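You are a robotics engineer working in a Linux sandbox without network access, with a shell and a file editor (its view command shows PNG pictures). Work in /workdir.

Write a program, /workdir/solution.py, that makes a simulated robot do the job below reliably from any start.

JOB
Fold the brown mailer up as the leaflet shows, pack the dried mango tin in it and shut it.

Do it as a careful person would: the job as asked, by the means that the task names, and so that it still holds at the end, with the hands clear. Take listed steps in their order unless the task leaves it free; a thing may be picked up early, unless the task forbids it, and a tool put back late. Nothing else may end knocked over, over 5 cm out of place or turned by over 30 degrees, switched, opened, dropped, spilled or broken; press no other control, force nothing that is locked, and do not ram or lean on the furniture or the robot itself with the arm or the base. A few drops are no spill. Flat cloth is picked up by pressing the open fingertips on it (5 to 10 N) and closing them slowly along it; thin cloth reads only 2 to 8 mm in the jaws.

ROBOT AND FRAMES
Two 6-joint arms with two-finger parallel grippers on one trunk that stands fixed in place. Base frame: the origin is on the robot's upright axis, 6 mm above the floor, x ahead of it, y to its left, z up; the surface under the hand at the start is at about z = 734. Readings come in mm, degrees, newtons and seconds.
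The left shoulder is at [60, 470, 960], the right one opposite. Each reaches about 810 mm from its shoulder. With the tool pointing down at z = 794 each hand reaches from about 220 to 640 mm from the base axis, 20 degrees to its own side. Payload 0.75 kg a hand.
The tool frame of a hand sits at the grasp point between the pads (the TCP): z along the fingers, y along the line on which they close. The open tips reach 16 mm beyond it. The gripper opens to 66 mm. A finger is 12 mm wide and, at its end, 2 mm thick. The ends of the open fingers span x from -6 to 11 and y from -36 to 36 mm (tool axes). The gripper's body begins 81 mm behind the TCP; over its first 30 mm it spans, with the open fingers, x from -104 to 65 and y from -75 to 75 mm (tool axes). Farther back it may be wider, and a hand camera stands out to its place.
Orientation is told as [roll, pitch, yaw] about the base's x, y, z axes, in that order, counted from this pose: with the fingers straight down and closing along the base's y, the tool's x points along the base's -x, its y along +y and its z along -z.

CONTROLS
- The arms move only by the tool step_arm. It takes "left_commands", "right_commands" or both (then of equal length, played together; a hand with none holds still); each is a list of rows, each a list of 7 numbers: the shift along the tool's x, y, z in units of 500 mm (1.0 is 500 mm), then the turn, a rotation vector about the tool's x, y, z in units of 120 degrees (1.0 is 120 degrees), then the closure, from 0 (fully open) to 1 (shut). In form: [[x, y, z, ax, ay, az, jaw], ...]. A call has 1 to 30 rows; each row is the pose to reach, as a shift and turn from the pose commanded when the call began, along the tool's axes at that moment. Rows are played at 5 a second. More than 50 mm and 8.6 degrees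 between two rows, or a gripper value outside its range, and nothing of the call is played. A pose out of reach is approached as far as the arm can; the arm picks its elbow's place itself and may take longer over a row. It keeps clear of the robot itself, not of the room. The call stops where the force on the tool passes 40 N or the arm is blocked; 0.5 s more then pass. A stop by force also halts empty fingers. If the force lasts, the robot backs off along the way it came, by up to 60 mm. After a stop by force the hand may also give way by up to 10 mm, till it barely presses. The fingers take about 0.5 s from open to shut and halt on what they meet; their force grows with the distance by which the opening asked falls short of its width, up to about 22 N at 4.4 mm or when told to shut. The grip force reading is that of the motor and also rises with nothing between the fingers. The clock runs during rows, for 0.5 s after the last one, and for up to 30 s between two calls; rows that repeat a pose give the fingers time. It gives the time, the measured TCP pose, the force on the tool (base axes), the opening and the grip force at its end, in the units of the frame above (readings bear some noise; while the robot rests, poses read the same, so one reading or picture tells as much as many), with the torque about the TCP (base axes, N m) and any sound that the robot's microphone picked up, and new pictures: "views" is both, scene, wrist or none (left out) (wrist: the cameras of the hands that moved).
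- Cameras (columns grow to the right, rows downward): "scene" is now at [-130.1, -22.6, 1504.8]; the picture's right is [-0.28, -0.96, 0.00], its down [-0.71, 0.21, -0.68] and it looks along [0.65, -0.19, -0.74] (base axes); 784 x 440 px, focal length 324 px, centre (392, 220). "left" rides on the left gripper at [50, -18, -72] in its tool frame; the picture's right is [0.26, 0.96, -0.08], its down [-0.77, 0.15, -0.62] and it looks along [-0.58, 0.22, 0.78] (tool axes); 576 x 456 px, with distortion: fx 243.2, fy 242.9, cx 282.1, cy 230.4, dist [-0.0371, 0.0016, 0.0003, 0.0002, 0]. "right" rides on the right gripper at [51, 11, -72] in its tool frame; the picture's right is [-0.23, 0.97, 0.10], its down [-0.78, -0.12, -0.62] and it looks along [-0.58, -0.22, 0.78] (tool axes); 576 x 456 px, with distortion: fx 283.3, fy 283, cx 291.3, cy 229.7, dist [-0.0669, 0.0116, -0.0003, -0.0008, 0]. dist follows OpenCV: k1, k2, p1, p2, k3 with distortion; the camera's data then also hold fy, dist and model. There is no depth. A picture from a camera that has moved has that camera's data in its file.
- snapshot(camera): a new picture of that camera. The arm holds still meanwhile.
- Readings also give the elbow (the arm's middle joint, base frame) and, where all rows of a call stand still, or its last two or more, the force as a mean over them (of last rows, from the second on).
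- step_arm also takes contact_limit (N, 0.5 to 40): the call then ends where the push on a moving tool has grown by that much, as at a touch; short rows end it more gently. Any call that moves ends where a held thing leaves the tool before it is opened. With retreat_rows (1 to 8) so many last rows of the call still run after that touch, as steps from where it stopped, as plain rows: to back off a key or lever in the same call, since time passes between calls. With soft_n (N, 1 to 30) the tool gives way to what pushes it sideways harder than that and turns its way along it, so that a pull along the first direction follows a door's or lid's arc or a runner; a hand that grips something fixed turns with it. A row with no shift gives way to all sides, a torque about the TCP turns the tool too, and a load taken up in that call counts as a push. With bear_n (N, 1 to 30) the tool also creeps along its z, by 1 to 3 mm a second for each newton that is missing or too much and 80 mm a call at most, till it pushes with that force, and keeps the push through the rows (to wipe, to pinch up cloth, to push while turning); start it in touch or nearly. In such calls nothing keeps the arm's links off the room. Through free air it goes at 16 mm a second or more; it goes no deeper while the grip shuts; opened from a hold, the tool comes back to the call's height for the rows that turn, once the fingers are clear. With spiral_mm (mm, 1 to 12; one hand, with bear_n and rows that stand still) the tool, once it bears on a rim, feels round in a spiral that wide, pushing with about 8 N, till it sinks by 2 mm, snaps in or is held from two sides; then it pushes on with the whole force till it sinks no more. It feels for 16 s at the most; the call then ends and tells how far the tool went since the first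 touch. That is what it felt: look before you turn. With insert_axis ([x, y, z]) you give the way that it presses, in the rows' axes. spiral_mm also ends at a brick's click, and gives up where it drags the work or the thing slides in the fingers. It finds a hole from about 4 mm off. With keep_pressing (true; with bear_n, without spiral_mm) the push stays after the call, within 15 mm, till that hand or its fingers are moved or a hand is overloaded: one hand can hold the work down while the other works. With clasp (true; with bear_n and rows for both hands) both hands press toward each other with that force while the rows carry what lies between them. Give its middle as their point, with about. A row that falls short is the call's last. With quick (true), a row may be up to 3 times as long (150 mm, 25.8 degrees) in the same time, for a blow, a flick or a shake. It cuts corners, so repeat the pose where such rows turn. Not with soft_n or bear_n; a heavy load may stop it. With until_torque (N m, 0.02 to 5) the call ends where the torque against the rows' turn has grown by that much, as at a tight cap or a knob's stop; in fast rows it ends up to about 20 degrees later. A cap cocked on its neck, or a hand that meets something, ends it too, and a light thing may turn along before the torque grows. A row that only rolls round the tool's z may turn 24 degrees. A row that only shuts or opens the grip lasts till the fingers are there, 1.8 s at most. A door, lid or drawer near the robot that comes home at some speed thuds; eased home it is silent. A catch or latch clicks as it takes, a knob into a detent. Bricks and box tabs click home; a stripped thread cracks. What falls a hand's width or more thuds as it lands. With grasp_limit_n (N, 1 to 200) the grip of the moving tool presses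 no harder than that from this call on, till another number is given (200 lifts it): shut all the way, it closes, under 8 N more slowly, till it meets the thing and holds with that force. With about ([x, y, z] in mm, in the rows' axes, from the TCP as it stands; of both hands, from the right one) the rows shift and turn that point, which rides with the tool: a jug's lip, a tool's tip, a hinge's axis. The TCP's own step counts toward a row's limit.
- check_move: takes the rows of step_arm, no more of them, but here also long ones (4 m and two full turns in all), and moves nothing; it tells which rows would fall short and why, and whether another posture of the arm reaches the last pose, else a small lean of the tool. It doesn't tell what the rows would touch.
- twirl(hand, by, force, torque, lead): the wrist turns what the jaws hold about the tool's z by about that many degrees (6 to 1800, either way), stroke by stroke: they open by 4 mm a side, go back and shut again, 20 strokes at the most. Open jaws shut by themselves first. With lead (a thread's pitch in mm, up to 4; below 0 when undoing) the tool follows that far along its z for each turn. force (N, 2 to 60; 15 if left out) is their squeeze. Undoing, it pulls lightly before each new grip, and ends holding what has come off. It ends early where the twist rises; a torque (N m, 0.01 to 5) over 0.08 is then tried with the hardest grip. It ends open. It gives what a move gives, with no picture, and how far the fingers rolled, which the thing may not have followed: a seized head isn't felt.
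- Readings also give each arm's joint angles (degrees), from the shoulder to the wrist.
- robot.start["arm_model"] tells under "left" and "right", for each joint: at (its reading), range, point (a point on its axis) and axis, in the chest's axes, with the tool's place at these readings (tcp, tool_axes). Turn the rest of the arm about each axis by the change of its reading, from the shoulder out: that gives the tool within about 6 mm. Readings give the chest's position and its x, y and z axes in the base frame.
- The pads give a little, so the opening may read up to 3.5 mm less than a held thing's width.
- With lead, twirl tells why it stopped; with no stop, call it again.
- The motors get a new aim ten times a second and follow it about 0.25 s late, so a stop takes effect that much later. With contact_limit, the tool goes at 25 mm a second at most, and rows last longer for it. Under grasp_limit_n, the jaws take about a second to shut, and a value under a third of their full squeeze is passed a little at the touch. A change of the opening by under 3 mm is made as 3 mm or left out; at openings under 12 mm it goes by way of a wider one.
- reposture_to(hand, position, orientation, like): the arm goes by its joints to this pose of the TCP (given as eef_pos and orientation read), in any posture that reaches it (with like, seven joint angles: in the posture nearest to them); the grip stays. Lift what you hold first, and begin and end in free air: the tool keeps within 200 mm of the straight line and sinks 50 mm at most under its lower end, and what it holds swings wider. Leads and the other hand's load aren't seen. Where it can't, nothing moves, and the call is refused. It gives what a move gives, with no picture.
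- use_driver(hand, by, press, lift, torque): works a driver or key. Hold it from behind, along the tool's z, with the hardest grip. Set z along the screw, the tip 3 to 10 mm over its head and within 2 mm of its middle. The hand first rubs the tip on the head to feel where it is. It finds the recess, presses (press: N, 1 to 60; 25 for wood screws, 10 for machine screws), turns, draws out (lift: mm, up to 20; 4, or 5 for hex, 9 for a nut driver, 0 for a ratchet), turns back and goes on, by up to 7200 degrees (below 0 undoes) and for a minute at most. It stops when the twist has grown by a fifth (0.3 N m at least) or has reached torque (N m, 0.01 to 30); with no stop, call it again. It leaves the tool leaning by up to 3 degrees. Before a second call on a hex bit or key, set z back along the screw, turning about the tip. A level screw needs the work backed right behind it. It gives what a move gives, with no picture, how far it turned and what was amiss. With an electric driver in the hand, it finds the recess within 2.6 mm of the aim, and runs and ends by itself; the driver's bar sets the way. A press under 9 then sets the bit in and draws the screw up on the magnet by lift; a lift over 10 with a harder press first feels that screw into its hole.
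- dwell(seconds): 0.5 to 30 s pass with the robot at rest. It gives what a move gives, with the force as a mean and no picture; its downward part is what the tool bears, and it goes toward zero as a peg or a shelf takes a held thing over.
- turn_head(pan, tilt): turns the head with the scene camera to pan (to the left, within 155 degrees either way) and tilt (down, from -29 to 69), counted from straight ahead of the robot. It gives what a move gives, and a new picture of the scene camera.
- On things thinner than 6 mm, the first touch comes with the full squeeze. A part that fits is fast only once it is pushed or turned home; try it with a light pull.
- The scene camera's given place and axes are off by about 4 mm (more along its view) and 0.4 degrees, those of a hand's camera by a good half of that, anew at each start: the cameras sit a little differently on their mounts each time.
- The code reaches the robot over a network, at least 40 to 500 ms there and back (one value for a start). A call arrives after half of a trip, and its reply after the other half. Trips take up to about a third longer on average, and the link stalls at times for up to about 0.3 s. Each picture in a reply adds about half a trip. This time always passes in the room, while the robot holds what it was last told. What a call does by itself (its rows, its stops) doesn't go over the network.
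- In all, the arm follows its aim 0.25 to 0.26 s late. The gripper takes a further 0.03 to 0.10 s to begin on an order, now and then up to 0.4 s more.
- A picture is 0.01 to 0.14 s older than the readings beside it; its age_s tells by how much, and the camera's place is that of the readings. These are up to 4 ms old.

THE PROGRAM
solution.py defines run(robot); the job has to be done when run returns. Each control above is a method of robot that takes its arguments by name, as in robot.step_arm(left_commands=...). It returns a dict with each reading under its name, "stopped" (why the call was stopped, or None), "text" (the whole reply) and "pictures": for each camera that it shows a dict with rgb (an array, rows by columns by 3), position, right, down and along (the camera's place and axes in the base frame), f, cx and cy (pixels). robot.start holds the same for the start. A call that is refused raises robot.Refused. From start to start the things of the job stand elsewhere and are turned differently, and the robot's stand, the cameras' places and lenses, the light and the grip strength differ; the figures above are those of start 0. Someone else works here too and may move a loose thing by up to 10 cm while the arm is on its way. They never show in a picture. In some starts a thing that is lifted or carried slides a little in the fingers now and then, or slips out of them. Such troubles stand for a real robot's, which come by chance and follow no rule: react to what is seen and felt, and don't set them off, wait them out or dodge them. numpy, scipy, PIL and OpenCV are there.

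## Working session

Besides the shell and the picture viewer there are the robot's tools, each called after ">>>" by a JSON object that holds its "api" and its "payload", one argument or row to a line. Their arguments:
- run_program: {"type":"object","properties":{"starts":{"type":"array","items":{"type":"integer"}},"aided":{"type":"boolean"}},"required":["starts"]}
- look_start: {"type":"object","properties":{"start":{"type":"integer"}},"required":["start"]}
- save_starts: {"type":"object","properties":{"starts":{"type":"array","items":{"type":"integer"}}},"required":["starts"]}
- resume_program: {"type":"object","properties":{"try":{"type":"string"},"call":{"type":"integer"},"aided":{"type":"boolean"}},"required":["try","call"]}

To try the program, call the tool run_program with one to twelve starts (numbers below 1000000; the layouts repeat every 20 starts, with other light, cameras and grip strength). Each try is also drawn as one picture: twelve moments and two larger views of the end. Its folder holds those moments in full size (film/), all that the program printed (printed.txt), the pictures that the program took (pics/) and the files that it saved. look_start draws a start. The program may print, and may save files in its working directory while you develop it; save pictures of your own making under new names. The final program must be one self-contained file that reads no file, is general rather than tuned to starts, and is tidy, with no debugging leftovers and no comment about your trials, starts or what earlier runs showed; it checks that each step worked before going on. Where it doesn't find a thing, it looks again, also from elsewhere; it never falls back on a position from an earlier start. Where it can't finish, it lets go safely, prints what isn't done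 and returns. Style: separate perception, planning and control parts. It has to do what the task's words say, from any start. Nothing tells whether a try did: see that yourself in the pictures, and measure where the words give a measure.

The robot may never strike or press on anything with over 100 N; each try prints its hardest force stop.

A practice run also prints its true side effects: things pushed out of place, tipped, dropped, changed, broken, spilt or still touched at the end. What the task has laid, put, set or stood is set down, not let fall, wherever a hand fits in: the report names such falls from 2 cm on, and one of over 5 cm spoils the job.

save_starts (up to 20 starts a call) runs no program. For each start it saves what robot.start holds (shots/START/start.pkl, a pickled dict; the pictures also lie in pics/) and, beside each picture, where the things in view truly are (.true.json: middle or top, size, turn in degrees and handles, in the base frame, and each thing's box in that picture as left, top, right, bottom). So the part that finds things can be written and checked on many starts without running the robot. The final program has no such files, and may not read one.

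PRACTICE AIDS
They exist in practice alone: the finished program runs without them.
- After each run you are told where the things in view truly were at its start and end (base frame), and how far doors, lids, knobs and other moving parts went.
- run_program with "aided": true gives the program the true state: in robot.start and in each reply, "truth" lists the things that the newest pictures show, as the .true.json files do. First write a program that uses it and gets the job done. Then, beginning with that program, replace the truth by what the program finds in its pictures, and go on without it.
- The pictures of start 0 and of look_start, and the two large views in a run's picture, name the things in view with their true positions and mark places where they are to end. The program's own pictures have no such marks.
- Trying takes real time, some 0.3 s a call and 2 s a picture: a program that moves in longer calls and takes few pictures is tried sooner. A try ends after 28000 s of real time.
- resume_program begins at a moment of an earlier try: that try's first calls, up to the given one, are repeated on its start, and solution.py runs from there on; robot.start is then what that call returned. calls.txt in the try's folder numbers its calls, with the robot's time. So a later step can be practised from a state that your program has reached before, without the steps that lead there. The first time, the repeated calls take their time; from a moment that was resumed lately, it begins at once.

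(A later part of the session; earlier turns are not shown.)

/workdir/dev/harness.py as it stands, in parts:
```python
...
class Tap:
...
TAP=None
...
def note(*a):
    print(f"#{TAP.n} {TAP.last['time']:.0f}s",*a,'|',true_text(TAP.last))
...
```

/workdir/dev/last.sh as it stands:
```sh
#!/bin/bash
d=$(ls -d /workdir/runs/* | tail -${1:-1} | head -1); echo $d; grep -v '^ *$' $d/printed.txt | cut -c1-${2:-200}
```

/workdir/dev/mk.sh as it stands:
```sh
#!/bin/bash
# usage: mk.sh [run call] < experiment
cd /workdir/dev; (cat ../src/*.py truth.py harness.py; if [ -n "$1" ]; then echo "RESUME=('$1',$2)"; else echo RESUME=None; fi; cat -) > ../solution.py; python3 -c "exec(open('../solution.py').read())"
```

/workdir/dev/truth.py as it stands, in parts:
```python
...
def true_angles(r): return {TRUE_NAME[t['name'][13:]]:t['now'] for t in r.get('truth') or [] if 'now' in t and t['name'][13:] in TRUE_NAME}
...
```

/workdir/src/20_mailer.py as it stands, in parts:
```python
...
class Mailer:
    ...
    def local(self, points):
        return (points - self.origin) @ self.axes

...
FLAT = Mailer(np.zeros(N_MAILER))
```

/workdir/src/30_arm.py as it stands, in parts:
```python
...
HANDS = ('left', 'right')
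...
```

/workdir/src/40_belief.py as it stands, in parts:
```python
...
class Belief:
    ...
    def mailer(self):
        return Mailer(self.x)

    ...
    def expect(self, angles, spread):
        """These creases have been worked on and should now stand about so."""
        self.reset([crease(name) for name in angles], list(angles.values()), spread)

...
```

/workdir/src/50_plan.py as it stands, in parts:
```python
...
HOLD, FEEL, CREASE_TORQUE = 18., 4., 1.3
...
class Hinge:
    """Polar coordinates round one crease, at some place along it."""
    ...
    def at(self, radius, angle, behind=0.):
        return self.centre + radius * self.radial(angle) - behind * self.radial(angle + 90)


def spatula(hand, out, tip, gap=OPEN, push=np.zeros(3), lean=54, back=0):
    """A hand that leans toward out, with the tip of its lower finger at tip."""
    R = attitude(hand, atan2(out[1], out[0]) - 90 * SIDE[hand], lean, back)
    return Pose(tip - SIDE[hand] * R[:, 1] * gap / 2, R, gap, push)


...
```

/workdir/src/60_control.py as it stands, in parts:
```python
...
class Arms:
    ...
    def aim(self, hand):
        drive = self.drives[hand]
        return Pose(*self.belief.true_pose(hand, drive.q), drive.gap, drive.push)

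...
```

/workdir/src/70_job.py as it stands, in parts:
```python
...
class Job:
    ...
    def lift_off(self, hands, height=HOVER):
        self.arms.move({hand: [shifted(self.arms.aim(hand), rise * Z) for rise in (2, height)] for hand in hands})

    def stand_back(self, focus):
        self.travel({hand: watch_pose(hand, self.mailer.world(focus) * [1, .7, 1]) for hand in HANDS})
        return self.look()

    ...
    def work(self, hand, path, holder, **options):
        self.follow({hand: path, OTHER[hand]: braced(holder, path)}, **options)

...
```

```bash
cd /workdir && dev/last.sh 2 220; dev/last.sh 1 220; cat dev/truth.py; ls runs/056_start0 runs/056_start0/film runs/056_start0/pics
```

```text
/workdir/runs/055_start0
#168 433s look q0.82 [373 7 736 y-87] fr82 ba71 li(-12) tu48 fe-86 be-89 fe+88 be+86 o+10 t+4 i+4 | [378 10 735 y-86 t0] fr82 ba71 fe-87 be-88 fe+88 be+86 o+10 t+8
#169 434s l(-86,32,78)e(2,1,0)w53 F(0,0,0) | [378 10 735 y-86 t0] fr82 ba71 fe-87 be-88 fe+88 be+86 o+10 t+8
#170 437s l(-86,31,56)e(2,1,3)w52 F(0,0,6) | [378 10 735 y-86 t0] fr82 ba71 fe-87 be-90 fe+88 be+86 o+10 t+8
#171 438s l(-87,23,50)e(1,-2,0)w44 F(1,1,5) | [379 11 735 y-87 t0] fr82 ba80 fe-87 be-90 fe+88 be+86 o+10 t+8
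#172 440s l(-87,18,48)e(1,-1,1)w35 F(-3,-3,10) | [379 11 735 y-87 t0] fr83 ba82 li(-13) fe-88 be-90 fe+88 o+10 t+8
#173 441s l(-88,13,43)e(1,0,0)w25 F(1,0,11) | [379 11 735 y-87 t0] fr89 ba87 li(-13) fe-87 be-90 fe+88 o+10 t+8
#174 443s l(-89,12,42)e(-1,1,-1)w23 F(0,-1,21) | [379 11 735 y-87 t0] fr90 ba89 li(-14) fe-85 be-88 fe+88 o+10 t+8
#175 449s l(-91,12,42)e(-3,1,-1)w23 F(-1,-1,22) r(204,-12,72)e(-3,0,3)w66 F(-2,5,-5) | [379 10 736 y-87 t0] fr91 ba90 li(-15) fe-82 be-85 o+11 t+8
#176 456s l(-91,12,42)e(-2,1,-1)w22 F(-2,0,21) r(154,-10,58)e(-1,2,4)w7 F(2,0,-5) | [379 10 736 y-87 t1] fr91 fe-82 be-85 fe+88 be+86 o+40 t+17 i+7
#177 459s l(-91,12,42)e(-2,1,-1)w22 F(-6,-3,19) r(94,-13,73)e(-2,-1,2)w7 F(4,-4,2) | [379 10 736 y-87 t1] fr91 fe-83 be-85 fe+89 be+89 o+87 t+15 i+5
#178 461s l(-89,12,42)e(-1,1,-1)w22 F(-3,0,18) r(93,-11,38)e(0,0,1)w55 F(5,0,3) | [379 10 735 y-87 t0] fr91 fe-85 be-87 fe+90 be+90 o+90 t+39 i+12
#179 464s l(-89,12,42)e(-1,1,-1)w23 F(-8,-3,16) r(93,-10,34)e(1,2,4)w51 F(8,-3,3) | [379 10 735 y-87 t0] fr91 fe-85 be-87 fe+90 be+90 o+90 t+73 i+12
#180 466s l(-89,12,42)e(0,1,-1)w23 F(-5,-2,16) r(92,-10,28)e(0,2,3)w45 F(7,-2,3) | [379 10 735 y-87 t0] fr91 fe-85 be-88 fe+90 be+90 o+90 t+99 i+12
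   ! 181 stopped in row 4 (right hand): the held thing left the tool; the commanded pose is now the measured one
#181 468s l(-88,14,43)e(0,1,0)w24 F(1,2,5) r(91,-10,27)e(-1,2,3)w34 F(1,-1,1) | [379 10 735 y-87 t0] fr91 ba89 fe-87 be-90 fe+90 be+90 o+90 t+99 i+34
#182 470s l(-88,13,42)e(0,1,0)w24 F(-2,2,21) r(90,-10,27)e(-1,2,3)w34 F(9,-4,8) | [379 10 735 y-87 t0] fr91 ba90 fe-86 be-89 fe+90 be+90 o+90 t+99 i+34
   ! 183 stopped in row 3 (right hand): the held thing left the tool; the commanded pose is now the measured one
#183 472s l(-89,13,42)e(-1,1,-1)w24 F(1,1,6) r(90,-10,25)e(-2,2,4)w20 F(3,-2,2) | [379 12 735 y-87 t0] fr91 fe-88 be-91 fe+90 be+90 o+90 t+99 i+59
#184 474s l(-88,13,42)e(0,1,-1)w24 F(4,4,22) r(89,-10,26)e(-3,3,5)w20 F(3,0,11) | [379 12 735 y-87 t0] fr91 fe-88 be-91 fe+90 be+90 o+90 t+99 i+59
#185 476s l(-89,13,41)e(0,1,-1)w24 F(3,3,23) r(89,-10,26)e(-9,2,7)w20 F(1,-1,8) | [379 12 735 y-87 t0] fr92 fe-88 be-91 fe+90 be+90 o+90 t+99 i+59
#186 477s l(-89,13,41)e(0,1,-1)w24 F(3,4,24) r(89,-10,26)e(-9,2,7)w20 F(2,-1,7) | [379 12 735 y-87 t0] fr92 fe-88 be-91 fe+90 be+90 o+90 t+99 i+59
#187 479s l(-91,13,41)e(-2,1,-1)w24 F(2,3,22) r(89,-10,26)e(-9,2,7)w20 F(-3,2,14) | [379 12 735 y-87 t0] fr92 fe-85 be-88 fe+90 be+90 o+90 t+99 i+60
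#188 481s l(-91,13,42)e(-2,1,-1)w24 F(3,4,22) r(95,-12,25)e(-8,0,6)w29 F(1,-1,-1) | [379 12 735 y-87 t0] fr92 fe-85 be-88 fe+90 be+90 o+90 t+98 i+55
#189 484s l(-88,16,104)e(0,3,1)w27 F(0,-1,-5) r(103,-12,78)e(0,0,-1)w30 F(-1,0,-4) | [361 -3 773 y-86 t32] fr91 ba85 fe-85 be-87 fe+89 be+89 o+88 t+93 i+49
#190 487s l(-223,-50,148)e(-1,2,3)w66 F(7,4,-1) r(219,-78,149)e(0,0,4)w66 F(-4,4,-1) | [269 -18 787 y-75 t67] fr87 fe-85 be-87 fe+88 be+86 o+52 t+58 i+33
#191 488s LOOK FAILED the mailer is not where it should be | [269 -18 787 y-75 t67] fr87 ba75 fe-85 be-87 fe+88 o+52 t+58 i+33
  File "solution.py", line 1749, in main
    self.stand_back(0*X)
  File "solution.py", line 1451, in stand_back
    return self.look()
  File "solution.py", line 1414, in look
    return self.eyes.track(self.arms.pictures())
  File "solution.py", line 1712, in _tr
    try: f=_track(self,*a,**k)
  File "solution.py", line 876, in track
    raise Setback('the mailer is not where it should be')
<run_path>.Setback: the mailer is not where it should be
/workdir/runs/056_start0
   ! 183 stopped in row 3 (right hand): the held thing left the tool; the commanded pose is now the measured one
#183 472s l(-88,13,43)e(0,1,0)w24 F(2,2,6) r(89,-10,27)e(-2,2,3)w22 F(2,-1,0) | [379 12 735 y-87 t0] fr91 fe-88 be-92 fe+90 be+90 o+90 t+99 i+54
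#184 475s l(-88,13,42)e(0,1,-1)w24 F(0,1,21) r(91,-11,26)e(-2,1,1)w25 F(-1,0,4) | [379 12 735 y-87 t0] fr92 fe-88 be-92 fe+90 be+90 o+90 t+99 i+54
#185 476s l(-88,13,42)e(0,1,-1)w24 F(-1,0,22) r(91,-11,26)e(-2,1,1)w25 F(-2,1,3) | [379 12 735 y-87 t0] fr92 fe-88 be-92 fe+90 be+90 o+90 t+99 i+54
0.7
#186 478s l(-88,13,42)e(0,1,-1)w24 F(0,2,23) r(89,-12,30)e(-6,0,4)w19 F(-6,1,-5) | [378 12 737 y-87 t1] fr92 fe-89 be-92 o-2 fe+90 be+90 o+89 t+97 i+62
19.5
#187 480s l(-89,13,42)e(0,1,-1)w24 F(3,3,23) r(89,-12,33)e(-8,0,5)w19 F(1,-3,2) | [378 12 739 y-87 t2] fr92 ba91 fe-90 be-93 o-3 fe+90 be+90 o+89 t+97 i+63
19.9
#188 481s l(-89,13,42)e(0,1,-1)w24 F(-1,0,25) r(88,-12,35)e(-8,0,5)w19 F(-5,3,-6) | [378 12 739 y-87 t3] fr92 ba91 fe-90 be-93 o-4 fe+90 be+90 o+89 t+97 i+64
19.9
#189 483s l(-89,13,42)e(0,1,-1)w24 F(-1,1,26) r(88,-12,37)e(-9,0,6)w18 F(-5,3,-8) | [378 12 741 y-87 t3] fr92 ba91 fe-90 be-93 o-4 fe+90 be+90 o+89 t+96 i+65
19.0
#190 485s l(-88,13,42)e(0,1,-1)w24 F(3,4,25) r(90,-14,27)e(-6,-1,2)w18 F(-3,2,7) | [378 12 735 y-87 t0] fr92 fe-88 be-90 o-3 fe+90 be+90 o+89 t+95 i+66
19.5
#191 487s l(-89,13,42)e(0,1,-1)w24 F(3,4,25) r(90,-13,27)e(-6,-1,3)w18 F(1,-1,17) | [378 12 735 y-87 t0] fr92 fe-87 be-90 o-2 fe+90 be+90 o+89 t+95 i+66
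18.6
#193 490s l(-89,13,42)e(0,1,-1)w24 F(4,4,24) r(99,-12,24)e(1,0,-2)w66 F(6,-5,2) | [378 12 735 y-87 t0] fr92 ba91 fe-87 be-90 fe+90 o+89 t+87 i+39
TRUE_NAME={'front wall':'front','back wall':'back','lid':'lid','tuck flap':'tuck'}
for _s,_n in((-1,'left'),(1,'right')):
    TRUE_NAME.update({f'{_n} {a}':(b,_s) for a,b in(('front ear','front ear'),('back ear','back ear'),('lid wing','wing'),('outer wall','outer'),('wall top','top'),('inner wall','inner'))})
def short(n): return n[:2] if isinstance(n,str) else {'front ear':'fe','back ear':'be'}.get(n[0],n[0][0])+'-+'[n[1]>0]
def true_thing(r,name):
    for t in r.get('truth') or []:
        if t['name']==name: return t
def true_angles(r): return {TRUE_NAME[t['name'][13:]]:t['now'] for t in r.get('truth') or [] if 'now' in t and t['name'][13:] in TRUE_NAME}
def true_pose(r):
    t=true_thing(r,'brown mailer')
    return t and np.array([*t['centre'][:2],t['centre'][2]-1.5,t['yaw']])
def true_text(r):
    t=true_thing(r,'brown mailer'); a=true_angles(r)
    return (f"[{t['centre'][0]:.0f} {t['centre'][1]:.0f} {t['centre'][2]:.0f} y{t['yaw']:.0f} t{t['tilt']:.0f}] " if t else '')+' '.join(f'{short(n)}{a[n]:.0f}' if a[n]>0 else f'{short(n)}({a[n]:.0f})' for n in PANEL if n in a and abs(a[n])>2)
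runs/056_start0:
calls.txt
film
film.png
log.pkl
pics
printed.txt
solution.py

runs/056_start0/film:
00_425s.png
01_449s.png
02_472s.png
03_475s.png
04_476s.png
05_478s.png
06_481s.png
07_483s.png
08_485s.png
09_487s.png
10_490s.png
11_491s.png

runs/056_start0/pics:
232_scene.json
232_scene.png
233_scene.json
233_scene.png
234_scene.json
234_scene.png
235_scene.json
235_scene.png
236_scene.json
236_scene.png
237_scene.json
237_scene.png
238_scene.json
238_scene.png
239_scene.json
239_scene.png
240_scene.json
240_scene.png
241_scene.json
241_scene.png
242_left.json
242_left.png
242_right.json
242_right.png
242_scene.json
242_scene.png
243_scene.json
243_scene.png
```

```bash
cd /workdir && dev/mk.sh 055_start0 180 <<'E'
def main(j):
    self=j; hand='right'; side=1
    holder=(lambda P:P._replace(p=j.mailer.local(P.p),R=j.mailer.axes.T@P.R,push=-HOLD*Z))(j.arms.aim('left'))
    hinge, out = Hinge(FLAT, ('outer', side), -12), side * X
    P=lambda height,gap,lean,back,push,down: spatula(hand, out, hinge.at(height, 90, 1.5), gap, -push * out - down * Z, lean, back)
    Tap.verbose=2
    for a in ((16,42,8,15,3,3),(10,40,3,15,2,3),(6,38,2,15,1,3),(6,28,2,15,0,2),(6,18,2,15,0,2),(6,9,2,15,0,2)):
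        self.work(hand,[P(*a)],holder,stride=4,twist=3,pause=2); print(TAP.last['right_grasp_force'])
    self.work(hand,[P(6,9,2,15,0,2)._replace(gap=0)],holder,pause=4);print(TAP.last['right_grasp_force'])
    self.work(hand,[P(6,9,2,15,0,2)._replace(gap=50)],holder,pause=4)
    note(true_angles(TAP.last))
E
```

```text
(no output)
```

>>> {"api": "resume_program", "payload": {
  "try": "055_start0",
  "call": 180,
  "aided": true
}}

```text
start 0: the program ran to its end; ended at 489 s after 11 calls; force stops 0; side effects: mailer left front ear is still touched; mailer left back ear is still touched; mailer left dust is still touched; picture: runs/057_start0/film.png
truly, at the start (base frame, mm): brown mailer middle [366.0, 130.0, 735.0], turned 48.0 degrees; dried mango tin middle [428.0, -286.0, 751.0], turned -156.0 degrees; brown mailer inside top [363.0, 133.0, 737.0], turned 48.0 degrees; brown mailer right outer wall middle [444.0, 217.0, 735.0], turned to -0.0 degrees (shut 90.0, open 0.0); brown mailer right wall top middle [464.0, 240.0, 735.0], turned to 0.0 degrees (shut 90.0, open 0.0); brown mailer right back ear middle [380.0, 268.0, 735.0], turned to 0.0 degrees (shut 90.0, open 0.0); brown mailer right inner wall middle [484.0, 261.0, 735.0], turned to 0.0 degrees (shut 90.0, open 0.0); brown mailer right front ear middle [501.0, 159.0, 735.0], turned to -0.0 degrees (shut 90.0, open 0.0); brown mailer back wall middle [304.0, 185.0, 735.0], turned to -0.0 degrees (shut 90.0, open 0.0); brown mailer front wall middle [427.0, 75.0, 735.0], turned to 0.0 degrees (shut 90.0, open 0.0); brown mailer right lid wing middle [308.0, 314.0, 735.0], turned to 0.0 degrees (shut 90.0, open 0.0); brown mailer lid middle [243.0, 240.0, 735.0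], turned to -0.0 degrees (shut 90.0, open 0.0); brown mailer left front ear middle [351.0, -8.0, 735.0], turned to -0.0 degrees (shut 90.0, open 0.0); brown mailer left outer wall middle [287.0, 42.0, 735.0], turned to -0.0 degrees (shut 90.0, open 0.0); brown mailer left back ear middle [230.0, 101.0, 735.0], turned to 0.0 degrees (shut 90.0, open 0.0); brown mailer left inner wall middle [247.0, -2.0, 735.0], turned to 0.0 degrees (shut 90.0, open 0.0)
truly, at the end (base frame, mm): brown mailer middle [378.0, 10.0, 735.0], turned -87.0 degrees; dried mango tin middle [504.0, -368.0, 751.0], turned -156.0 degrees; brown mailer inside top [382.0, 10.0, 737.0], turned -87.0 degrees; brown mailer right outer wall middle [383.0, -81.0, 762.0], turned to 89.7 degrees (shut 90.0, open 0.0); brown mailer right front ear middle [352.0, -79.0, 760.0], turned to 89.5 degrees (shut 90.0, open 0.0); brown mailer right inner wall middle [383.0, -74.0, 765.0], turned to 107.3 degrees (shut 90.0, open 0.0); brown mailer right wall top middle [383.0, -78.0, 790.0], turned to 69.9 degrees (shut 90.0, open 0.0); brown mailer left front ear middle [343.0, 98.0, 760.0], turned to 82.6 degrees (shut 90.0, open 0.0); brown mailer left back ear middle [406.0, 100.0, 760.0], turned to 85.8 degrees (shut 90.0, open 0.0); brown mailer right back ear middle [414.0, -76.0, 761.0], turned to 89.5 degrees (shut 90.0, open 0.0); brown mailer left outer wall middle [372.0, 127.0, 736.0], turned to 1.0 degrees (shut 90.0, open 0.0); brown mailer left wall top middle [371.0, 157.0, 736.0], turned to 0.9 degrees (shut 90.0, open 0.0); brown mailer left lid wing middle [445.0, 112.0, 842.0], turned to -2.0 degrees (shut 90.0, open 0.0); brown mailer front wall middle [323.0, 7.0, 762.0], turned to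 91.7 degrees (shut 90.0, open 0.0); brown mailer left inner wall middle [369.0, 186.0, 737.0], turned to 0.2 degrees (shut 90.0, open 0.0); brown mailer back wall middle [435.0, 12.0, 762.0], turned to 90.2 degrees (shut 90.0, open 0.0)
truly, parts that move: brown mailer right outer wall turns from 90 (shut) to 0 (open) degrees: -0 at the start, -0 to 90.5 on the way, 89.7 at the end; brown mailer right wall top turns from 90 (shut) to 0 (open) degrees: 0 at the start, 0 to 99.4 on the way, 69.9 at the end; brown mailer right back ear turns from 90 (shut) to 0 (open) degrees: 0 at the start, 0 to 90.5 on the way, 89.5 at the end; brown mailer right inner wall turns from 90 (shut) to 0 (open) degrees: 0 at the start, 0 to 109.4 on the way, 107.3 at the end; brown mailer right front ear turns from 90 (shut) to 0 (open) degrees: -0 at the start, -0 to 90.5 on the way, 89.5 at the end; brown mailer back wall turns from 90 (shut) to 0 (open) degrees: -0 at the start, -0 to 90.5 on the way, 90.2 at the end; brown mailer front wall turns from 90 (shut) to 0 (open) degrees: 0 at the start, 0 to 91.7 on the way, 91.7 at the end; brown mailer right lid wing turns from 90 (shut) to 0 (open) degrees: 0 at the start, 0 to 0.1 on the way, 0.1 at the end
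```

```bash
cd /workdir && dev/last.sh 1 220
```

```text
/workdir/runs/057_start0
#181 468s l(-88,12,42)e(1,1,0)w23 F(1,3,18) r(91,-10,19)e(-1,2,1)w41 F(8,-3,5) | [379 10 735 y-87 t0] fr91 ba89 fe-87 be-89 fe+90 be+90 o+90 t+99 i+36
1.5
#182 470s l(-87,13,42)e(1,1,0)w23 F(2,1,19) r(91,-12,12)e(-1,0,0)w40 F(6,-3,4) | [379 10 735 y-87 t0] fr91 ba89 fe-87 be-89 fe+90 be+90 o+90 t+99 i+44
1.6
   ! 183 stopped in row 3 (right hand): the held thing left the tool; the commanded pose is now the measured one
#183 472s l(-87,14,43)e(1,2,1)w24 F(1,1,5) r(91,-13,6)e(-1,-1,-2)w37 F(1,-1,0) | [379 10 735 y-87 t0] fr91 ba89 fe-87 be-90 fe+90 be+90 o+90 t+99 i+48
#184 474s l(-87,13,42)e(1,1,0)w24 F(3,3,20) r(91,-12,6)e(-1,0,-2)w38 F(-5,6,-3) | [379 10 735 y-87 t0] fr91 ba90 fe-86 be-90 fe+90 be+90 o+90 t+99 i+48
#185 475s l(-88,13,42)e(0,1,-1)w24 F(3,4,19) r(91,-12,6)e(-1,0,-2)w38 F(-5,5,-2) | [379 10 735 y-87 t0] fr91 ba90 fe-86 be-89 fe+90 be+90 o+90 t+99 i+48
1.8
#186 477s l(-90,13,42)e(-2,1,-1)w24 F(0,0,23) r(91,-12,7)e(-2,0,-1)w28 F(-8,6,0) | [379 11 736 y-87 t1] fr92 ba90 fe-83 be-87 w-(-2) fe+90 be+90 o+90 t+99 i+59
3.0
#187 479s l(-90,13,42)e(-2,1,-1)w24 F(0,1,24) r(91,-12,7)e(-2,0,0)w19 F(-7,6,-1) | [378 10 736 y-87 t1] fr92 ba90 fe-83 be-86 w-(-2) o-2 fe+90 be+90 o+89 t+79 i+89
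7.0
   ! 188 stopped in row 4 (right hand): the held thing left the tool; the commanded pose is now the measured one
#188 481s l(-90,13,42)e(-2,1,0)w24 F(1,0,5) r(91,-13,5)e(-2,-1,-2)w10 F(3,-1,0) | [378 10 735 y-87 t0] fr92 ba90 fe-83 be-86 w-(-2) fe+90 be+90 o+90 t+70 i+109
#189 483s l(-90,13,42)e(-2,1,0)w25 F(-1,0,22) r(91,-14,6)e(-1,-2,-2)w9 F(-8,6,-5) | [379 10 735 y-87 t0] fr92 ba90 fe-83 be-86 fe+90 be+90 o+90 t+71 i+109
8.4
#190 485s l(-90,13,42)e(-2,1,0)w25 F(-1,0,22) r(91,-15,6)e(-1,-3,-2)w8 F(-5,3,0) | [378 10 735 y-87 t0] fr92 ba90 fe-83 be-86 fe+90 be+90 o+90 t+71 i+109
21.5
#191 488s l(-90,13,42)e(-2,1,0)w25 F(0,1,22) r(112,-15,5)e(-1,-3,-2)w50 F(2,-1,0) | [378 10 735 y-87 t0] fr92 ba90 fe-83 be-86 fe+90 be+90 o+90 t+70 i+107
#191 488s {('outer', 1): 89.7, ('front ear', 1): 89.5, ('inner', 1): 107.3, ('top', 1): 69.9, ('front ear', -1): 82.7, ('back ear', -1): 85.8, ('back ear', 1): 89.5, ('outer', -1): 1.0, ('top', -1): 0.9, ('wing', -1): -2
```

```bash
cd /workdir && dev/mk.sh 057_start0 190 <<'E'
def main(j):
    self=j; hand='right'; side=1
    holder=(lambda P:P._replace(p=j.mailer.local(P.p),R=j.mailer.axes.T@P.R,push=-HOLD*Z))(j.arms.aim('left'))
    hinge, out = Hinge(FLAT, ('outer', side), -12), side * X
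    P=lambda u,z,gap,lean,push,down: spatula(hand, out, np.array([u*side,-12,z]), gap, push * out - down * Z, lean, 15)
    Tap.verbose=2
    for a in ((94,7,14,2,0,0),(96,16,18,2,0,0),(100,16,18,2,0,0),(101,16,18,2,2,0),(101,16,18,2,4,0),(101,12,18,2,4,2),(101,8,18,2,4,3),(101,5,18,2,4,3),(110,10,50,2,0,0)):
        self.work(hand,[P(*a)],holder,stride=4,twist=3,pause=2)
E
```

```text
(no output)
```

>>> {"api": "resume_program", "payload": {
  "try": "057_start0",
  "call": 190,
  "aided": true
}}

```text
start 0: the program ran to its end; ended at 501 s after 9 calls; force stops 0; side effects: mailer left front ear is still touched; mailer left back ear is still touched; mailer left dust is still touched; picture: runs/058_start0/film.png
truly, at the start (base frame, mm): brown mailer middle [366.0, 130.0, 735.0], turned 48.0 degrees; dried mango tin middle [428.0, -286.0, 751.0], turned -156.0 degrees; brown mailer inside top [363.0, 133.0, 737.0], turned 48.0 degrees; brown mailer right outer wall middle [444.0, 217.0, 735.0], turned to -0.0 degrees (shut 90.0, open 0.0); brown mailer right wall top middle [464.0, 240.0, 735.0], turned to 0.0 degrees (shut 90.0, open 0.0); brown mailer right back ear middle [380.0, 268.0, 735.0], turned to 0.0 degrees (shut 90.0, open 0.0); brown mailer right inner wall middle [484.0, 261.0, 735.0], turned to 0.0 degrees (shut 90.0, open 0.0); brown mailer right front ear middle [501.0, 159.0, 735.0], turned to -0.0 degrees (shut 90.0, open 0.0); brown mailer back wall middle [304.0, 185.0, 735.0], turned to -0.0 degrees (shut 90.0, open 0.0); brown mailer front wall middle [427.0, 75.0, 735.0], turned to 0.0 degrees (shut 90.0, open 0.0); brown mailer right lid wing middle [308.0, 314.0, 735.0], turned to 0.0 degrees (shut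 90.0, open 0.0); brown mailer lid middle [243.0, 240.0, 735.0], turned to -0.0 degrees (shut 90.0, open 0.0); brown mailer left front ear middle [351.0, -8.0, 735.0], turned to -0.0 degrees (shut 90.0, open 0.0); brown mailer left outer wall middle [287.0, 42.0, 735.0], turned to -0.0 degrees (shut 90.0, open 0.0); brown mailer left back ear middle [230.0, 101.0, 735.0], turned to 0.0 degrees (shut 90.0, open 0.0); brown mailer left inner wall middle [247.0, -2.0, 735.0], turned to 0.0 degrees (shut 90.0, open 0.0)
truly, at the end (base frame, mm): brown mailer middle [378.0, 9.0, 735.0], turned -87.0 degrees; dried mango tin middle [504.0, -368.0, 751.0], turned -156.0 degrees; brown mailer inside top [382.0, 10.0, 737.0], turned -87.0 degrees; brown mailer right inner wall middle [383.0, -74.0, 765.0], turned to 108.2 degrees (shut 90.0, open 0.0); brown mailer right outer wall middle [383.0, -81.0, 762.0], turned to 89.8 degrees (shut 90.0, open 0.0); brown mailer right front ear middle [352.0, -80.0, 760.0], turned to 89.5 degrees (shut 90.0, open 0.0); brown mailer right wall top middle [383.0, -78.0, 789.0], turned to 69.7 degrees (shut 90.0, open 0.0); brown mailer right back ear middle [414.0, -77.0, 760.0], turned to 89.5 degrees (shut 90.0, open 0.0); brown mailer left front ear middle [343.0, 98.0, 760.0], turned to 82.3 degrees (shut 90.0, open 0.0); brown mailer left back ear middle [406.0, 100.0, 760.0], turned to 85.3 degrees (shut 90.0, open 0.0); brown mailer left outer wall middle [372.0, 127.0, 736.0], turned to 0.8 degrees (shut 90.0, open 0.0); brown mailer left wall top middle [371.0, 157.0, 736.0], turned to 0.9 degrees (shut 90.0, open 0.0); brown mailer left lid wing middle [445.0, 112.0, 842.0], turned to -2.2 degrees (shut 90.0, open 0.0); brown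 mailer front wall middle [323.0, 7.0, 761.0], turned to 91.7 degrees (shut 90.0, open 0.0); brown mailer left inner wall middle [369.0, 186.0, 737.0], turned to 0.1 degrees (shut 90.0, open 0.0); brown mailer back wall middle [435.0, 12.0, 762.0], turned to 90.3 degrees (shut 90.0, open 0.0)
truly, parts that move: brown mailer right outer wall turns from 90 (shut) to 0 (open) degrees: -0 at the start, -0 to 90.5 on the way, 89.8 at the end; brown mailer right wall top turns from 90 (shut) to 0 (open) degrees: 0 at the start, 0 to 99.4 on the way, 69.7 at the end; brown mailer right back ear turns from 90 (shut) to 0 (open) degrees: 0 at the start, 0 to 90.4 on the way, 89.5 at the end; brown mailer right inner wall turns from 90 (shut) to 0 (open) degrees: 0 at the start, 0 to 109.4 on the way, 108.2 at the end; brown mailer right front ear turns from 90 (shut) to 0 (open) degrees: -0 at the start, -0 to 90.5 on the way, 89.5 at the end; brown mailer back wall turns from 90 (shut) to 0 (open) degrees: -0 at the start, -0 to 90.5 on the way, 90.3 at the end; brown mailer front wall turns from 90 (shut) to 0 (open) degrees: 0 at the start, 0 to 91.7 on the way, 91.7 at the end; brown mailer right lid wing turns from 90 (shut) to 0 (open) degrees: 0 at the start, 0 to 0.1 on the way, 0.1 at the end
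```

```bash
cd /workdir && dev/last.sh 1 220
```

```text
/workdir/runs/058_start0
#191 486s l(-90,13,42)e(-2,1,0)w25 F(-2,1,22) r(93,-13,8)e(-2,-1,1)w15 F(1,0,-4) | [378 10 735 y-87 t0] fr92 ba90 fe-83 be-86 fe+90 be+90 o+90 t+70 i+107
#192 488s l(-90,13,42)e(-2,1,0)w25 F(-1,0,22) r(92,-11,18)e(-3,1,2)w17 F(-5,3,-5) | [378 10 736 y-87 t0] fr92 ba90 fe-83 be-86 fe+90 be+90 o+90 t+70 i+107
#193 490s l(-90,13,42)e(-2,1,0)w25 F(-1,0,24) r(98,-13,16)e(-2,-1,0)w18 F(-8,5,-4) | [378 9 735 y-87 t0] fr92 ba90 fe-82 be-86 fe+90 be+90 o+90 t+70 i+106
#194 492s l(-90,13,42)e(-2,1,-1)w25 F(1,-1,28) r(99,-12,18)e(-2,0,2)w19 F(-7,4,-4) | [378 9 736 y-87 t1] fr92 ba90 fe-82 be-85 fe+90 be+90 o+90 t+70 i+107
#195 493s l(-91,14,42)e(-2,1,-1)w25 F(2,-1,27) r(101,-13,17)e(-1,-1,1)w19 F(-10,4,-2) | [378 9 736 y-87 t0] fr92 ba90 fe-82 be-85 fe+90 be+90 o+90 t+70 i+108
#196 495s l(-91,14,42)e(-2,1,-1)w25 F(1,0,25) r(101,-14,12)e(-1,-2,0)w19 F(-3,-2,5) | [378 9 735 y-87 t0] fr92 ba90 fe-81 be-84 fe+90 be+90 o+90 t+70 i+108
#197 497s l(-91,14,42)e(-2,1,-1)w25 F(1,0,25) r(100,-14,7)e(-1,-2,-1)w19 F(-5,0,5) | [378 9 735 y-87 t0] fr92 ba90 fe-81 be-84 fe+90 be+90 o+90 t+70 i+108
#198 498s l(-91,14,42)e(-2,1,-1)w25 F(2,0,26) r(101,-14,4)e(-1,-2,-1)w19 F(-4,-2,5) | [378 9 735 y-87 t0] fr92 ba90 fe-81 be-84 fe+90 be+90 o+90 t+70 i+108
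#199 500s l(-90,13,42)e(-1,1,-1)w25 F(-1,1,16) r(110,-12,11)e(0,0,1)w50 F(0,1,-4) | [378 9 735 y-87 t0] fr92 ba90 fe-82 be-85 w-(-2) fe+90 be+90 o+90 t+70 i+108
```

```bash
cd /workdir && dev/mk.sh 057_start0 191 <<'E'
def main(j):
    self=j; hand='right'; side=1
    holder=(lambda P:P._replace(p=j.mailer.local(P.p),R=j.mailer.axes.T@P.R,push=-HOLD*Z))(j.arms.aim('left'))
    hinge, out = Hinge(FLAT, ('outer', side), -12), side * X
    P=lambda u,z,gap,lean,push,down: spatula(hand, out, np.array([u*side,-12,z]), gap, push * out - down * Z, lean, 15)
    Tap.verbose=2
    def go(*A):
      for a in A:
        self.work(hand,[P(*a)],holder,stride=8,twist=3,pause=2); t=true_angles(TAP.last); print([t.get((n,1)) for n in ('outer','top','inner')],TAP.last['right_grasp_force'])
    go((112,70,50,2,0,0),(87,66,0,2,0,0),(87,58,0,2,0,4),(87,57,0,2,0,10),(87,56,0,2,0,18),(87,56,0,2,0,25),(87,70,0,2,0,0),(105,70,36,2,0,0))
    go((105,12,36,2,0,0),(92,12,9,2,0,0),(88,12,0,2,0,2),(88,12,0,-6,0,2),(88,12,0,-14,0,2),(88,12,0,2,0,2),(105,12,36,2,0,0))
E
```

```text
(no output)
```

>>> {"api": "resume_program", "payload": {
  "try": "057_start0",
  "call": 191,
  "aided": true
}}

```text
start 0: the program ran to its end; ended at 521 s after 15 calls; force stops 0; side effects: mailer left front ear is still touched; mailer left back ear is still touched; mailer left dust is still touched; picture: runs/059_start0/film.png
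truly, at the start (base frame, mm): brown mailer middle [366.0, 130.0, 735.0], turned 48.0 degrees; dried mango tin middle [428.0, -286.0, 751.0], turned -156.0 degrees; brown mailer inside top [363.0, 133.0, 737.0], turned 48.0 degrees; brown mailer right outer wall middle [444.0, 217.0, 735.0], turned to -0.0 degrees (shut 90.0, open 0.0); brown mailer right wall top middle [464.0, 240.0, 735.0], turned to 0.0 degrees (shut 90.0, open 0.0); brown mailer right back ear middle [380.0, 268.0, 735.0], turned to 0.0 degrees (shut 90.0, open 0.0); brown mailer right inner wall middle [484.0, 261.0, 735.0], turned to 0.0 degrees (shut 90.0, open 0.0); brown mailer right front ear middle [501.0, 159.0, 735.0], turned to -0.0 degrees (shut 90.0, open 0.0); brown mailer back wall middle [304.0, 185.0, 735.0], turned to -0.0 degrees (shut 90.0, open 0.0); brown mailer front wall middle [427.0, 75.0, 735.0], turned to 0.0 degrees (shut 90.0, open 0.0); brown mailer right lid wing middle [308.0, 314.0, 735.0], turned to 0.0 degrees (shut 90.0, open 0.0); brown mailer lid middle [243.0, 240.0, 735.0], turned to -0.0 degrees (shut 90.0, open 0.0); brown mailer left front ear middle [351.0, -8.0, 735.0], turned to -0.0 degrees (shut 90.0, open 0.0); brown mailer left outer wall middle [287.0, 42.0, 735.0], turned to -0.0 degrees (shut 90.0, open 0.0); brown mailer left back ear middle [230.0, 101.0, 735.0], turned to 0.0 degrees (shut 90.0, open 0.0); brown mailer left inner wall middle [247.0, -2.0, 735.0], turned to 0.0 degrees (shut 90.0, open 0.0)
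truly, at the end (base frame, mm): brown mailer middle [379.0, 8.0, 736.0], turned -87.0 degrees; dried mango tin middle [504.0, -368.0, 751.0], turned -156.0 degrees; brown mailer inside top [383.0, 9.0, 738.0], turned -87.0 degrees; brown mailer right outer wall middle [383.0, -82.0, 764.0], turned to 89.8 degrees (shut 90.0, open 0.0); brown mailer right inner wall middle [383.0, -75.0, 767.0], turned to 106.3 degrees (shut 90.0, open 0.0); brown mailer right front ear middle [352.0, -80.0, 762.0], turned to 89.5 degrees (shut 90.0, open 0.0); brown mailer right wall top middle [383.0, -78.0, 792.0], turned to 72.6 degrees (shut 90.0, open 0.0); brown mailer right back ear middle [415.0, -77.0, 763.0], turned to 89.5 degrees (shut 90.0, open 0.0); brown mailer left front ear middle [342.0, 98.0, 760.0], turned to 81.5 degrees (shut 90.0, open 0.0); brown mailer left back ear middle [406.0, 100.0, 760.0], turned to 84.9 degrees (shut 90.0, open 0.0); brown mailer left outer wall middle [372.0, 126.0, 736.0], turned to 2.0 degrees (shut 90.0, open 0.0); brown mailer left wall top middle [371.0, 156.0, 736.0], turned to 0.9 degrees (shut 90.0, open 0.0); brown mailer left lid wing middle [445.0, 112.0, 842.0], turned to -2.0 degrees (shut 90.0, open 0.0); brown mailer front wall middle [323.0, 6.0, 763.0], turned to 91.5 degrees (shut 90.0, open 0.0); brown mailer left inner wall middle [369.0, 185.0, 738.0], turned to 0.1 degrees (shut 90.0, open 0.0); brown mailer back wall middle [435.0, 12.0, 763.0], turned to 90.4 degrees (shut 90.0, open 0.0)
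truly, parts that move: brown mailer right outer wall turns from 90 (shut) to 0 (open) degrees: -0 at the start, -0 to 90.5 on the way, 89.8 at the end; brown mailer right wall top turns from 90 (shut) to 0 (open) degrees: 0 at the start, 0 to 72.6 on the way, 72.6 at the end; brown mailer right back ear turns from 90 (shut) to 0 (open) degrees: 0 at the start, 0 to 90 on the way, 89.5 at the end; brown mailer right inner wall turns from 90 (shut) to 0 (open) degrees: 0 at the start, 0 to 109.8 on the way, 106.3 at the end; brown mailer right front ear turns from 90 (shut) to 0 (open) degrees: -0 at the start, -0 to 90 on the way, 89.5 at the end; brown mailer back wall turns from 90 (shut) to 0 (open) degrees: -0 at the start, -0 to 90.4 on the way, 90.4 at the end; brown mailer front wall turns from 90 (shut) to 0 (open) degrees: 0 at the start, 0 to 91.8 on the way, 91.5 at the end; brown mailer right lid wing turns from 90 (shut) to 0 (open) degrees: 0 at the start, 0 to 0.1 on the way, 0.1 at the end
```

```bash
cd /workdir && dev/last.sh 1 220
```

```text
/workdir/runs/059_start0
#192 491s l(-90,13,42)e(-2,1,0)w25 F(-2,1,22) r(112,-14,69)e(0,-2,-1)w50 F(-1,1,-5) | [378 9 736 y-87 t0] fr92 fe-83 be-86 fe+90 be+90 o+90 t+70 i+107
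[89.7, 69.9, 107.1] 0.1
#193 493s l(-90,14,42)e(-1,1,0)w25 F(3,3,25) r(87,-14,66)e(0,-2,0)w0 F(-1,1,2) | [378 9 735 y-87 t0] fr92 fe-83 be-86 fe+90 be+90 o+90 t+70 i+107
[89.7, 69.9, 107.0] 17.5
#194 495s l(-90,14,42)e(-1,1,0)w25 F(0,1,23) r(88,-14,58)e(1,-2,0)w0 F(7,-7,13) | [378 9 735 y-87 t0] fr92 fe-82 be-86 fe+90 be+90 o+90 t+70 i+107
[89.7, 70.2, 106.7] 17.7
#195 497s l(-90,13,41)e(-2,1,-1)w25 F(1,2,24) r(88,-14,58)e(1,-2,1)w0 F(7,-5,20) | [378 9 735 y-87 t0] fr92 fe-82 be-86 fe+90 be+90 o+90 t+70 i+106
[89.7, 70.3, 106.5] 17.9
#196 499s l(-90,13,41)e(-2,1,-1)w25 F(2,3,24) r(88,-14,58)e(1,-2,2)w0 F(6,-5,28) | [378 9 735 y-87 t0] fr92 fe-82 be-85 fe+90 be+90 o+90 t+70 i+106
[89.7, 70.5, 106.2] 17.5
#197 501s l(-90,13,41)e(-2,1,-1)w25 F(2,3,22) r(88,-14,58)e(1,-2,2)w0 F(0,0,40) | [378 9 735 y-87 t0] fr92 fe-82 be-85 fe+90 be+90 o+90 t+71 i+106
[89.7, 70.7, 106.0] 17.1
#198 503s l(-90,14,42)e(-1,1,0)w25 F(2,2,27) r(86,-12,70)e(-1,0,0)w0 F(-1,0,-3) | [378 9 735 y-87 t0] fr92 fe-83 be-86 w-(-2) fe+90 be+90 o+90 t+70 i+106
[89.6, 70.1, 106.4] 17.7
#199 506s l(-90,14,42)e(-1,1,0)w25 F(1,2,26) r(104,-11,71)e(-1,1,1)w36 F(-2,2,-3) | [378 9 735 y-87 t0] fr92 fe-83 be-86 w-(-2) fe+90 be+90 o+90 t+70 i+106
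[89.6, 70.0, 106.3] 0.1
#200 508s l(-90,14,42)e(-1,1,0)w25 F(2,3,25) r(104,-11,12)e(-1,1,0)w36 F(-1,1,3) | [378 9 736 y-87 t0] fr92 ba90 fe-83 be-86 fe+90 be+90 o+90 t+70 i+106
[89.6, 70.0, 106.2] 0.1
#201 511s l(-89,14,42)e(-1,1,0)w25 F(2,2,24) r(93,-12,9)e(1,0,-3)w9 F(1,-1,3) | [378 8 735 y-87 t0] fr92 ba90 fe-82 be-85 fe+90 be+90 o+90 t+70 i+110
[90.0, 70.1, 109.8] 3.5
#202 512s l(-89,14,42)e(-1,1,0)w25 F(2,2,22) r(93,-12,9)e(1,0,-2)w8 F(1,0,10) | [378 8 735 y-87 t0] fr92 ba90 fe-82 be-85 fe+90 be+90 o+90 t+70 i+110
[90.0, 70.3, 109.8] 22.3
#203 514s l(-89,14,42)e(-1,1,0)w25 F(-1,1,23) r(93,-11,11)e(1,1,-1)w9 F(6,-3,3) | [378 8 736 y-87 t0] fr92 ba90 fe-82 be-85 fe+90 be+90 o+90 t+71 i+109
[90.0, 71.0, 109.2] 22.2
#204 516s l(-90,14,42)e(-1,1,0)w25 F(1,3,24) r(97,-10,14)e(2,2,1)w14 F(10,-6,9) | [379 9 737 y-87 t1] fr92 ba90 fe-82 be-86 fe+90 be+90 o+90 t+72 i+108
[90.5, 71.9, 108.2] 22.3
#205 519s l(-90,14,42)e(-1,1,0)w25 F(1,1,25) r(92,-11,11)e(0,1,-1)w9 F(-8,5,-5) | [379 8 736 y-87 t1] fr92 ba90 fe-82 be-85 fe+90 be+90 o+90 t+72 i+108
[89.9, 71.7, 108.5] 21.9
#206 520s l(-90,14,42)e(-1,1,0)w25 F(0,1,23) r(106,-11,12)e(1,1,0)w36 F(0,1,-4) | [379 8 736 y-87 t1] fr92 ba90 fe-82 be-85 fe+90 be+90 o+90 t+72 i+106
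[89.8, 72.4, 106.5] 0.0
```

```bash
cd /workdir && dev/mk.sh 059_start0 206 <<'E'
def main(j):
    self=j; hand='right'; side=1
    holder=(lambda P:P._replace(p=j.mailer.local(P.p),R=j.mailer.axes.T@P.R,push=-HOLD*Z))(j.arms.aim('left'))
    hinge, out = Hinge(FLAT, ('outer', side), -12), side * X
    P=lambda u,z,gap,lean,push,down: spatula(hand, out, np.array([u*side,-12,z]), gap, push * out - down * Z, lean, 15)
    Tap.verbose=2
    def go(*A):
      for a in A:
        self.work(hand,[P(*a)],holder,stride=8,twist=3,pause=2); t=true_angles(TAP.last); print([t.get((n,1)) for n in ('outer','top','inner')],TAP.last['right_grasp_force'])
    go((105,70,36,2,0,0),(87,66,0,2,0,0),(87,60,0,2,0,0),(87,58,0,2,0,0),(87,57,0,2,0,3),(87,56,0,2,0,8),(87,55,0,2,0,15),(87,55,0,2,0,22),(87,70,0,2,0,0))
    self.lift_off(HANDS,50)
    self.belief.expect({(n,side):90 for n in ('outer','top','inner')},3)
    self.belief.expect({'front':88,'back':88},4)
    self.stand_back(0*X)
E
```

```text
(no output)
```

>>> {"api": "resume_program", "payload": {
  "try": "059_start0",
  "call": 206,
  "aided": true
}}

```text
start 0: the program ran to its end; ended at 545 s after 12 calls; force stops 0; side effects: none; picture: runs/060_start0/film.png
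truly, at the start (base frame, mm): brown mailer middle [366.0, 130.0, 735.0], turned 48.0 degrees; dried mango tin middle [428.0, -286.0, 751.0], turned -156.0 degrees; brown mailer inside top [363.0, 133.0, 737.0], turned 48.0 degrees; brown mailer right outer wall middle [444.0, 217.0, 735.0], turned to -0.0 degrees (shut 90.0, open 0.0); brown mailer right wall top middle [464.0, 240.0, 735.0], turned to 0.0 degrees (shut 90.0, open 0.0); brown mailer right back ear middle [380.0, 268.0, 735.0], turned to 0.0 degrees (shut 90.0, open 0.0); brown mailer right inner wall middle [484.0, 261.0, 735.0], turned to 0.0 degrees (shut 90.0, open 0.0); brown mailer right front ear middle [501.0, 159.0, 735.0], turned to -0.0 degrees (shut 90.0, open 0.0); brown mailer back wall middle [304.0, 185.0, 735.0], turned to -0.0 degrees (shut 90.0, open 0.0); brown mailer front wall middle [427.0, 75.0, 735.0], turned to 0.0 degrees (shut 90.0, open 0.0); brown mailer right lid wing middle [308.0, 314.0, 735.0], turned to 0.0 degrees (shut 90.0, open 0.0); brown mailer lid middle [243.0, 240.0, 735.0], turned to -0.0 degrees (shut 90.0, open 0.0); brown mailer left front ear middle [351.0, -8.0, 735.0], turned to -0.0 degrees (shut 90.0, open 0.0); brown mailer left outer wall middle [287.0, 42.0, 735.0], turned to -0.0 degrees (shut 90.0, open 0.0); brown mailer left back ear middle [230.0, 101.0, 735.0], turned to 0.0 degrees (shut 90.0, open 0.0); brown mailer left inner wall middle [247.0, -2.0, 735.0], turned to 0.0 degrees (shut 90.0, open 0.0)
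truly, at the end (base frame, mm): brown mailer middle [378.0, 8.0, 735.0], turned -87.0 degrees; dried mango tin middle [504.0, -368.0, 751.0], turned -156.0 degrees; brown mailer inside top [382.0, 8.0, 737.0], turned -87.0 degrees; brown mailer left inner wall middle [369.0, 185.0, 737.0], turned to 0.1 degrees (shut 90.0, open 0.0); brown mailer right wall top middle [383.0, -79.0, 789.0], turned to 85.3 degrees (shut 90.0, open 0.0); brown mailer left front ear middle [342.0, 98.0, 760.0], turned to 80.1 degrees (shut 90.0, open 0.0); brown mailer left wall top middle [371.0, 155.0, 736.0], turned to 0.8 degrees (shut 90.0, open 0.0); brown mailer left lid wing middle [444.0, 111.0, 842.0], turned to -1.5 degrees (shut 90.0, open 0.0); brown mailer right outer wall middle [383.0, -83.0, 762.0], turned to 89.5 degrees (shut 90.0, open 0.0); brown mailer left outer wall middle [372.0, 126.0, 736.0], turned to 0.9 degrees (shut 90.0, open 0.0); brown mailer right inner wall middle [383.0, -76.0, 763.0], turned to 94.8 degrees (shut 90.0, open 0.0); brown mailer right lid wing middle [454.0, -87.0, 843.0], turned to 0.1 degrees (shut 90.0, open 0.0); brown mailer left back ear middle [405.0, 100.0, 760.0], turned to 84.0 degrees (shut 90.0, open 0.0); brown mailer front wall middle [323.0, 5.0, 761.0], turned to 91.2 degrees (shut 90.0, open 0.0); brown mailer tuck flap middle [448.0, 12.0, 913.0], turned to 50.5 degrees (shut 90.0, open 0.0); brown mailer lid middle [448.0, 12.0, 841.0], turned to -14.5 degrees (shut 90.0, open 0.0)
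truly, parts that move: brown mailer right outer wall turns from 90 (shut) to 0 (open) degrees: -0 at the start, -0 to 90.5 on the way, 89.5 at the end; brown mailer right wall top turns from 90 (shut) to 0 (open) degrees: 0 at the start, 0 to 85.5 on the way, 85.3 at the end; brown mailer right back ear turns from 90 (shut) to 0 (open) degrees: 0 at the start, 0 to 90 on the way, 89.5 at the end; brown mailer right inner wall turns from 90 (shut) to 0 (open) degrees: 0 at the start, 0 to 109.8 on the way, 94.8 at the end; brown mailer right front ear turns from 90 (shut) to 0 (open) degrees: -0 at the start, -0 to 90 on the way, 89.5 at the end; brown mailer back wall turns from 90 (shut) to 0 (open) degrees: -0 at the start, -0 to 90.4 on the way, 90.4 at the end; brown mailer front wall turns from 90 (shut) to 0 (open) degrees: 0 at the start, 0 to 91.8 on the way, 91.2 at the end; brown mailer right lid wing turns from 90 (shut) to 0 (open) degrees: 0 at the start, 0 to 0.1 on the way, 0.1 at the end
```

```bash
cd /workdir && dev/last.sh 1 220
```

```text
/workdir/runs/060_start0
#207 524s l(-90,14,42)e(-1,1,0)w25 F(0,2,23) r(105,-12,68)e(0,0,-2)w36 F(0,1,-5) | [379 8 737 y-87 t1] fr92 fe-82 be-85 fe+90 be+90 o+90 t+74 i+105
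[89.7, 73.7, 105.3] 0.1
#208 525s l(-90,14,42)e(-1,1,0)w25 F(1,2,24) r(88,-12,65)e(1,0,-1)w0 F(3,-2,2) | [379 8 737 y-87 t1] fr92 fe-82 be-85 fe+90 be+90 o+90 t+74 i+105
[89.7, 74.2, 104.7] 17.5
#209 527s l(-89,13,42)e(-1,1,0)w25 F(1,2,26) r(88,-12,59)e(1,0,-1)w0 F(2,-1,4) | [379 8 736 y-87 t0] fr92 fe-81 be-85 fe+90 be+90 o+90 t+75 i+104
[89.7, 74.8, 104.1] 18.1
#210 528s l(-89,13,42)e(-1,1,0)w25 F(1,2,25) r(89,-12,58)e(2,0,0)w0 F(3,-1,5) | [379 8 735 y-87 t0] fr92 fe-81 be-84 w-(-2) fe+90 be+90 o+90 t+76 i+103
[89.7, 76.0, 103.0] 17.9
#211 530s l(-89,13,42)e(-1,1,0)w25 F(2,2,24) r(88,-12,58)e(1,0,1)w0 F(3,-1,9) | [379 8 735 y-87 t0] fr92 fe-81 be-84 w-(-2) fe+90 be+90 o+90 t+80 i+99
[89.9, 79.7, 99.4] 16.9
   ! 212 heard: click, click
#212 532s l(-89,13,42)e(-1,1,0)w25 F(0,1,23) r(88,-12,58)e(1,0,2)w0 F(4,-3,17) | [379 8 735 y-87 t0] fr92 fe-81 be-84 w-(-2) fe+90 be+90 o+90 t+81 i+98
[90.5, 80.9, 98.2] 17.8
#213 534s l(-90,14,42)e(-2,1,0)w25 F(-1,0,23) r(87,-11,58)e(0,1,3)w0 F(3,-2,24) | [379 8 735 y-87 t0] fr92 fe-81 be-84 w-(-2) fe+90 be+90 o+90 t+82 i+98
[90.5, 81.6, 98.0] 17.7
#214 535s l(-90,14,42)e(-2,1,0)w25 F(-1,-1,26) r(87,-12,58)e(0,0,3)w0 F(2,-3,27) | [379 8 735 y-87 t0] fr92 fe-80 be-84 w-(-2) fe+90 be+90 o+90 t+85 i+95
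[90.5, 85.0, 95.4] 17.1
#215 538s l(-89,13,42)e(-1,1,0)w25 F(-2,-1,24) r(88,-13,69)e(1,-1,-1)w0 F(-1,1,-4) | [379 8 735 y-87 t0] fr92 fe-81 be-84 w-(-2) fe+90 be+90 o+90 t+86 i+95
[90.4, 85.5, 95.0] 17.6
#216 540s l(-88,12,91)e(0,-1,-2)w27 F(0,0,-3) r(86,-11,119)e(-1,1,-1)w0 F(-1,0,-4) | [378 8 735 y-87 t0] li(-14) tu50 fe-80 be-84 fe+90 be+90 o+90 t+85 i+95
#217 544s l(-224,-54,145)e(-2,-2,0)w66 F(-4,-3,0) r(218,-78,147)e(-1,0,2)w66 F(-4,3,-2) | [378 8 735 y-87 t0] fr91 fe-80 be-84 fe+90 be+90 o+90 t+85 i+95
#218 545s look q0.89 [373 7 736 y-87] fr86 ba89 li(-12) tu48 fe-86 be-89 fe+89 be+86 o+88 t+89 i+90 | [378 8 735 y-87 t0] fr91 li(-14) tu50 fe-80 be-84 o+90 t+85 i+95
```

```bash
cd /workdir && dev/mk.sh 057_start0 191 <<'E'
def main(j):
    self=j; hand='right'; side=1
    holder=(lambda P:P._replace(p=j.mailer.local(P.p),R=j.mailer.axes.T@P.R,push=-HOLD*Z))(j.arms.aim('left'))
    hinge, out = Hinge(FLAT, ('outer', side), -12), side * X
    P=lambda u,z,gap,lean,push,down: spatula(hand, out, np.array([u*side,-12,z]), gap, push * out - down * Z, lean, 15)
    Tap.verbose=2
    def go(*A,**k):
      for a in A:
        self.work(hand,[P(*a)],holder,stride=8,twist=3,pause=2,**k); t=true_angles(TAP.last); print([t.get((n,1)) for n in ('outer','top','inner')],TAP.last['right_grasp_force'])
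    go((102,22,30,-3,0,0))
    go((88,22,0,-3,0,0),(88,18,0,-3,0,8),(88,14,0,-3,0,15),(88,10,0,-3,0,18),(88,7,0,-3,0,18),grasp_limit_n=8)
    go((102,10,30,-3,0,0),(102,70,30,2,0,0),(86,66,0,2,0,0),(86,57,0,2,0,12),(86,57,0,2,0,22),(86,57,0,2,0,22),(86,57,0,2,0,22),(86,70,0,2,0,0),grasp_limit_n=200)
E
```

```text
(no output)
```

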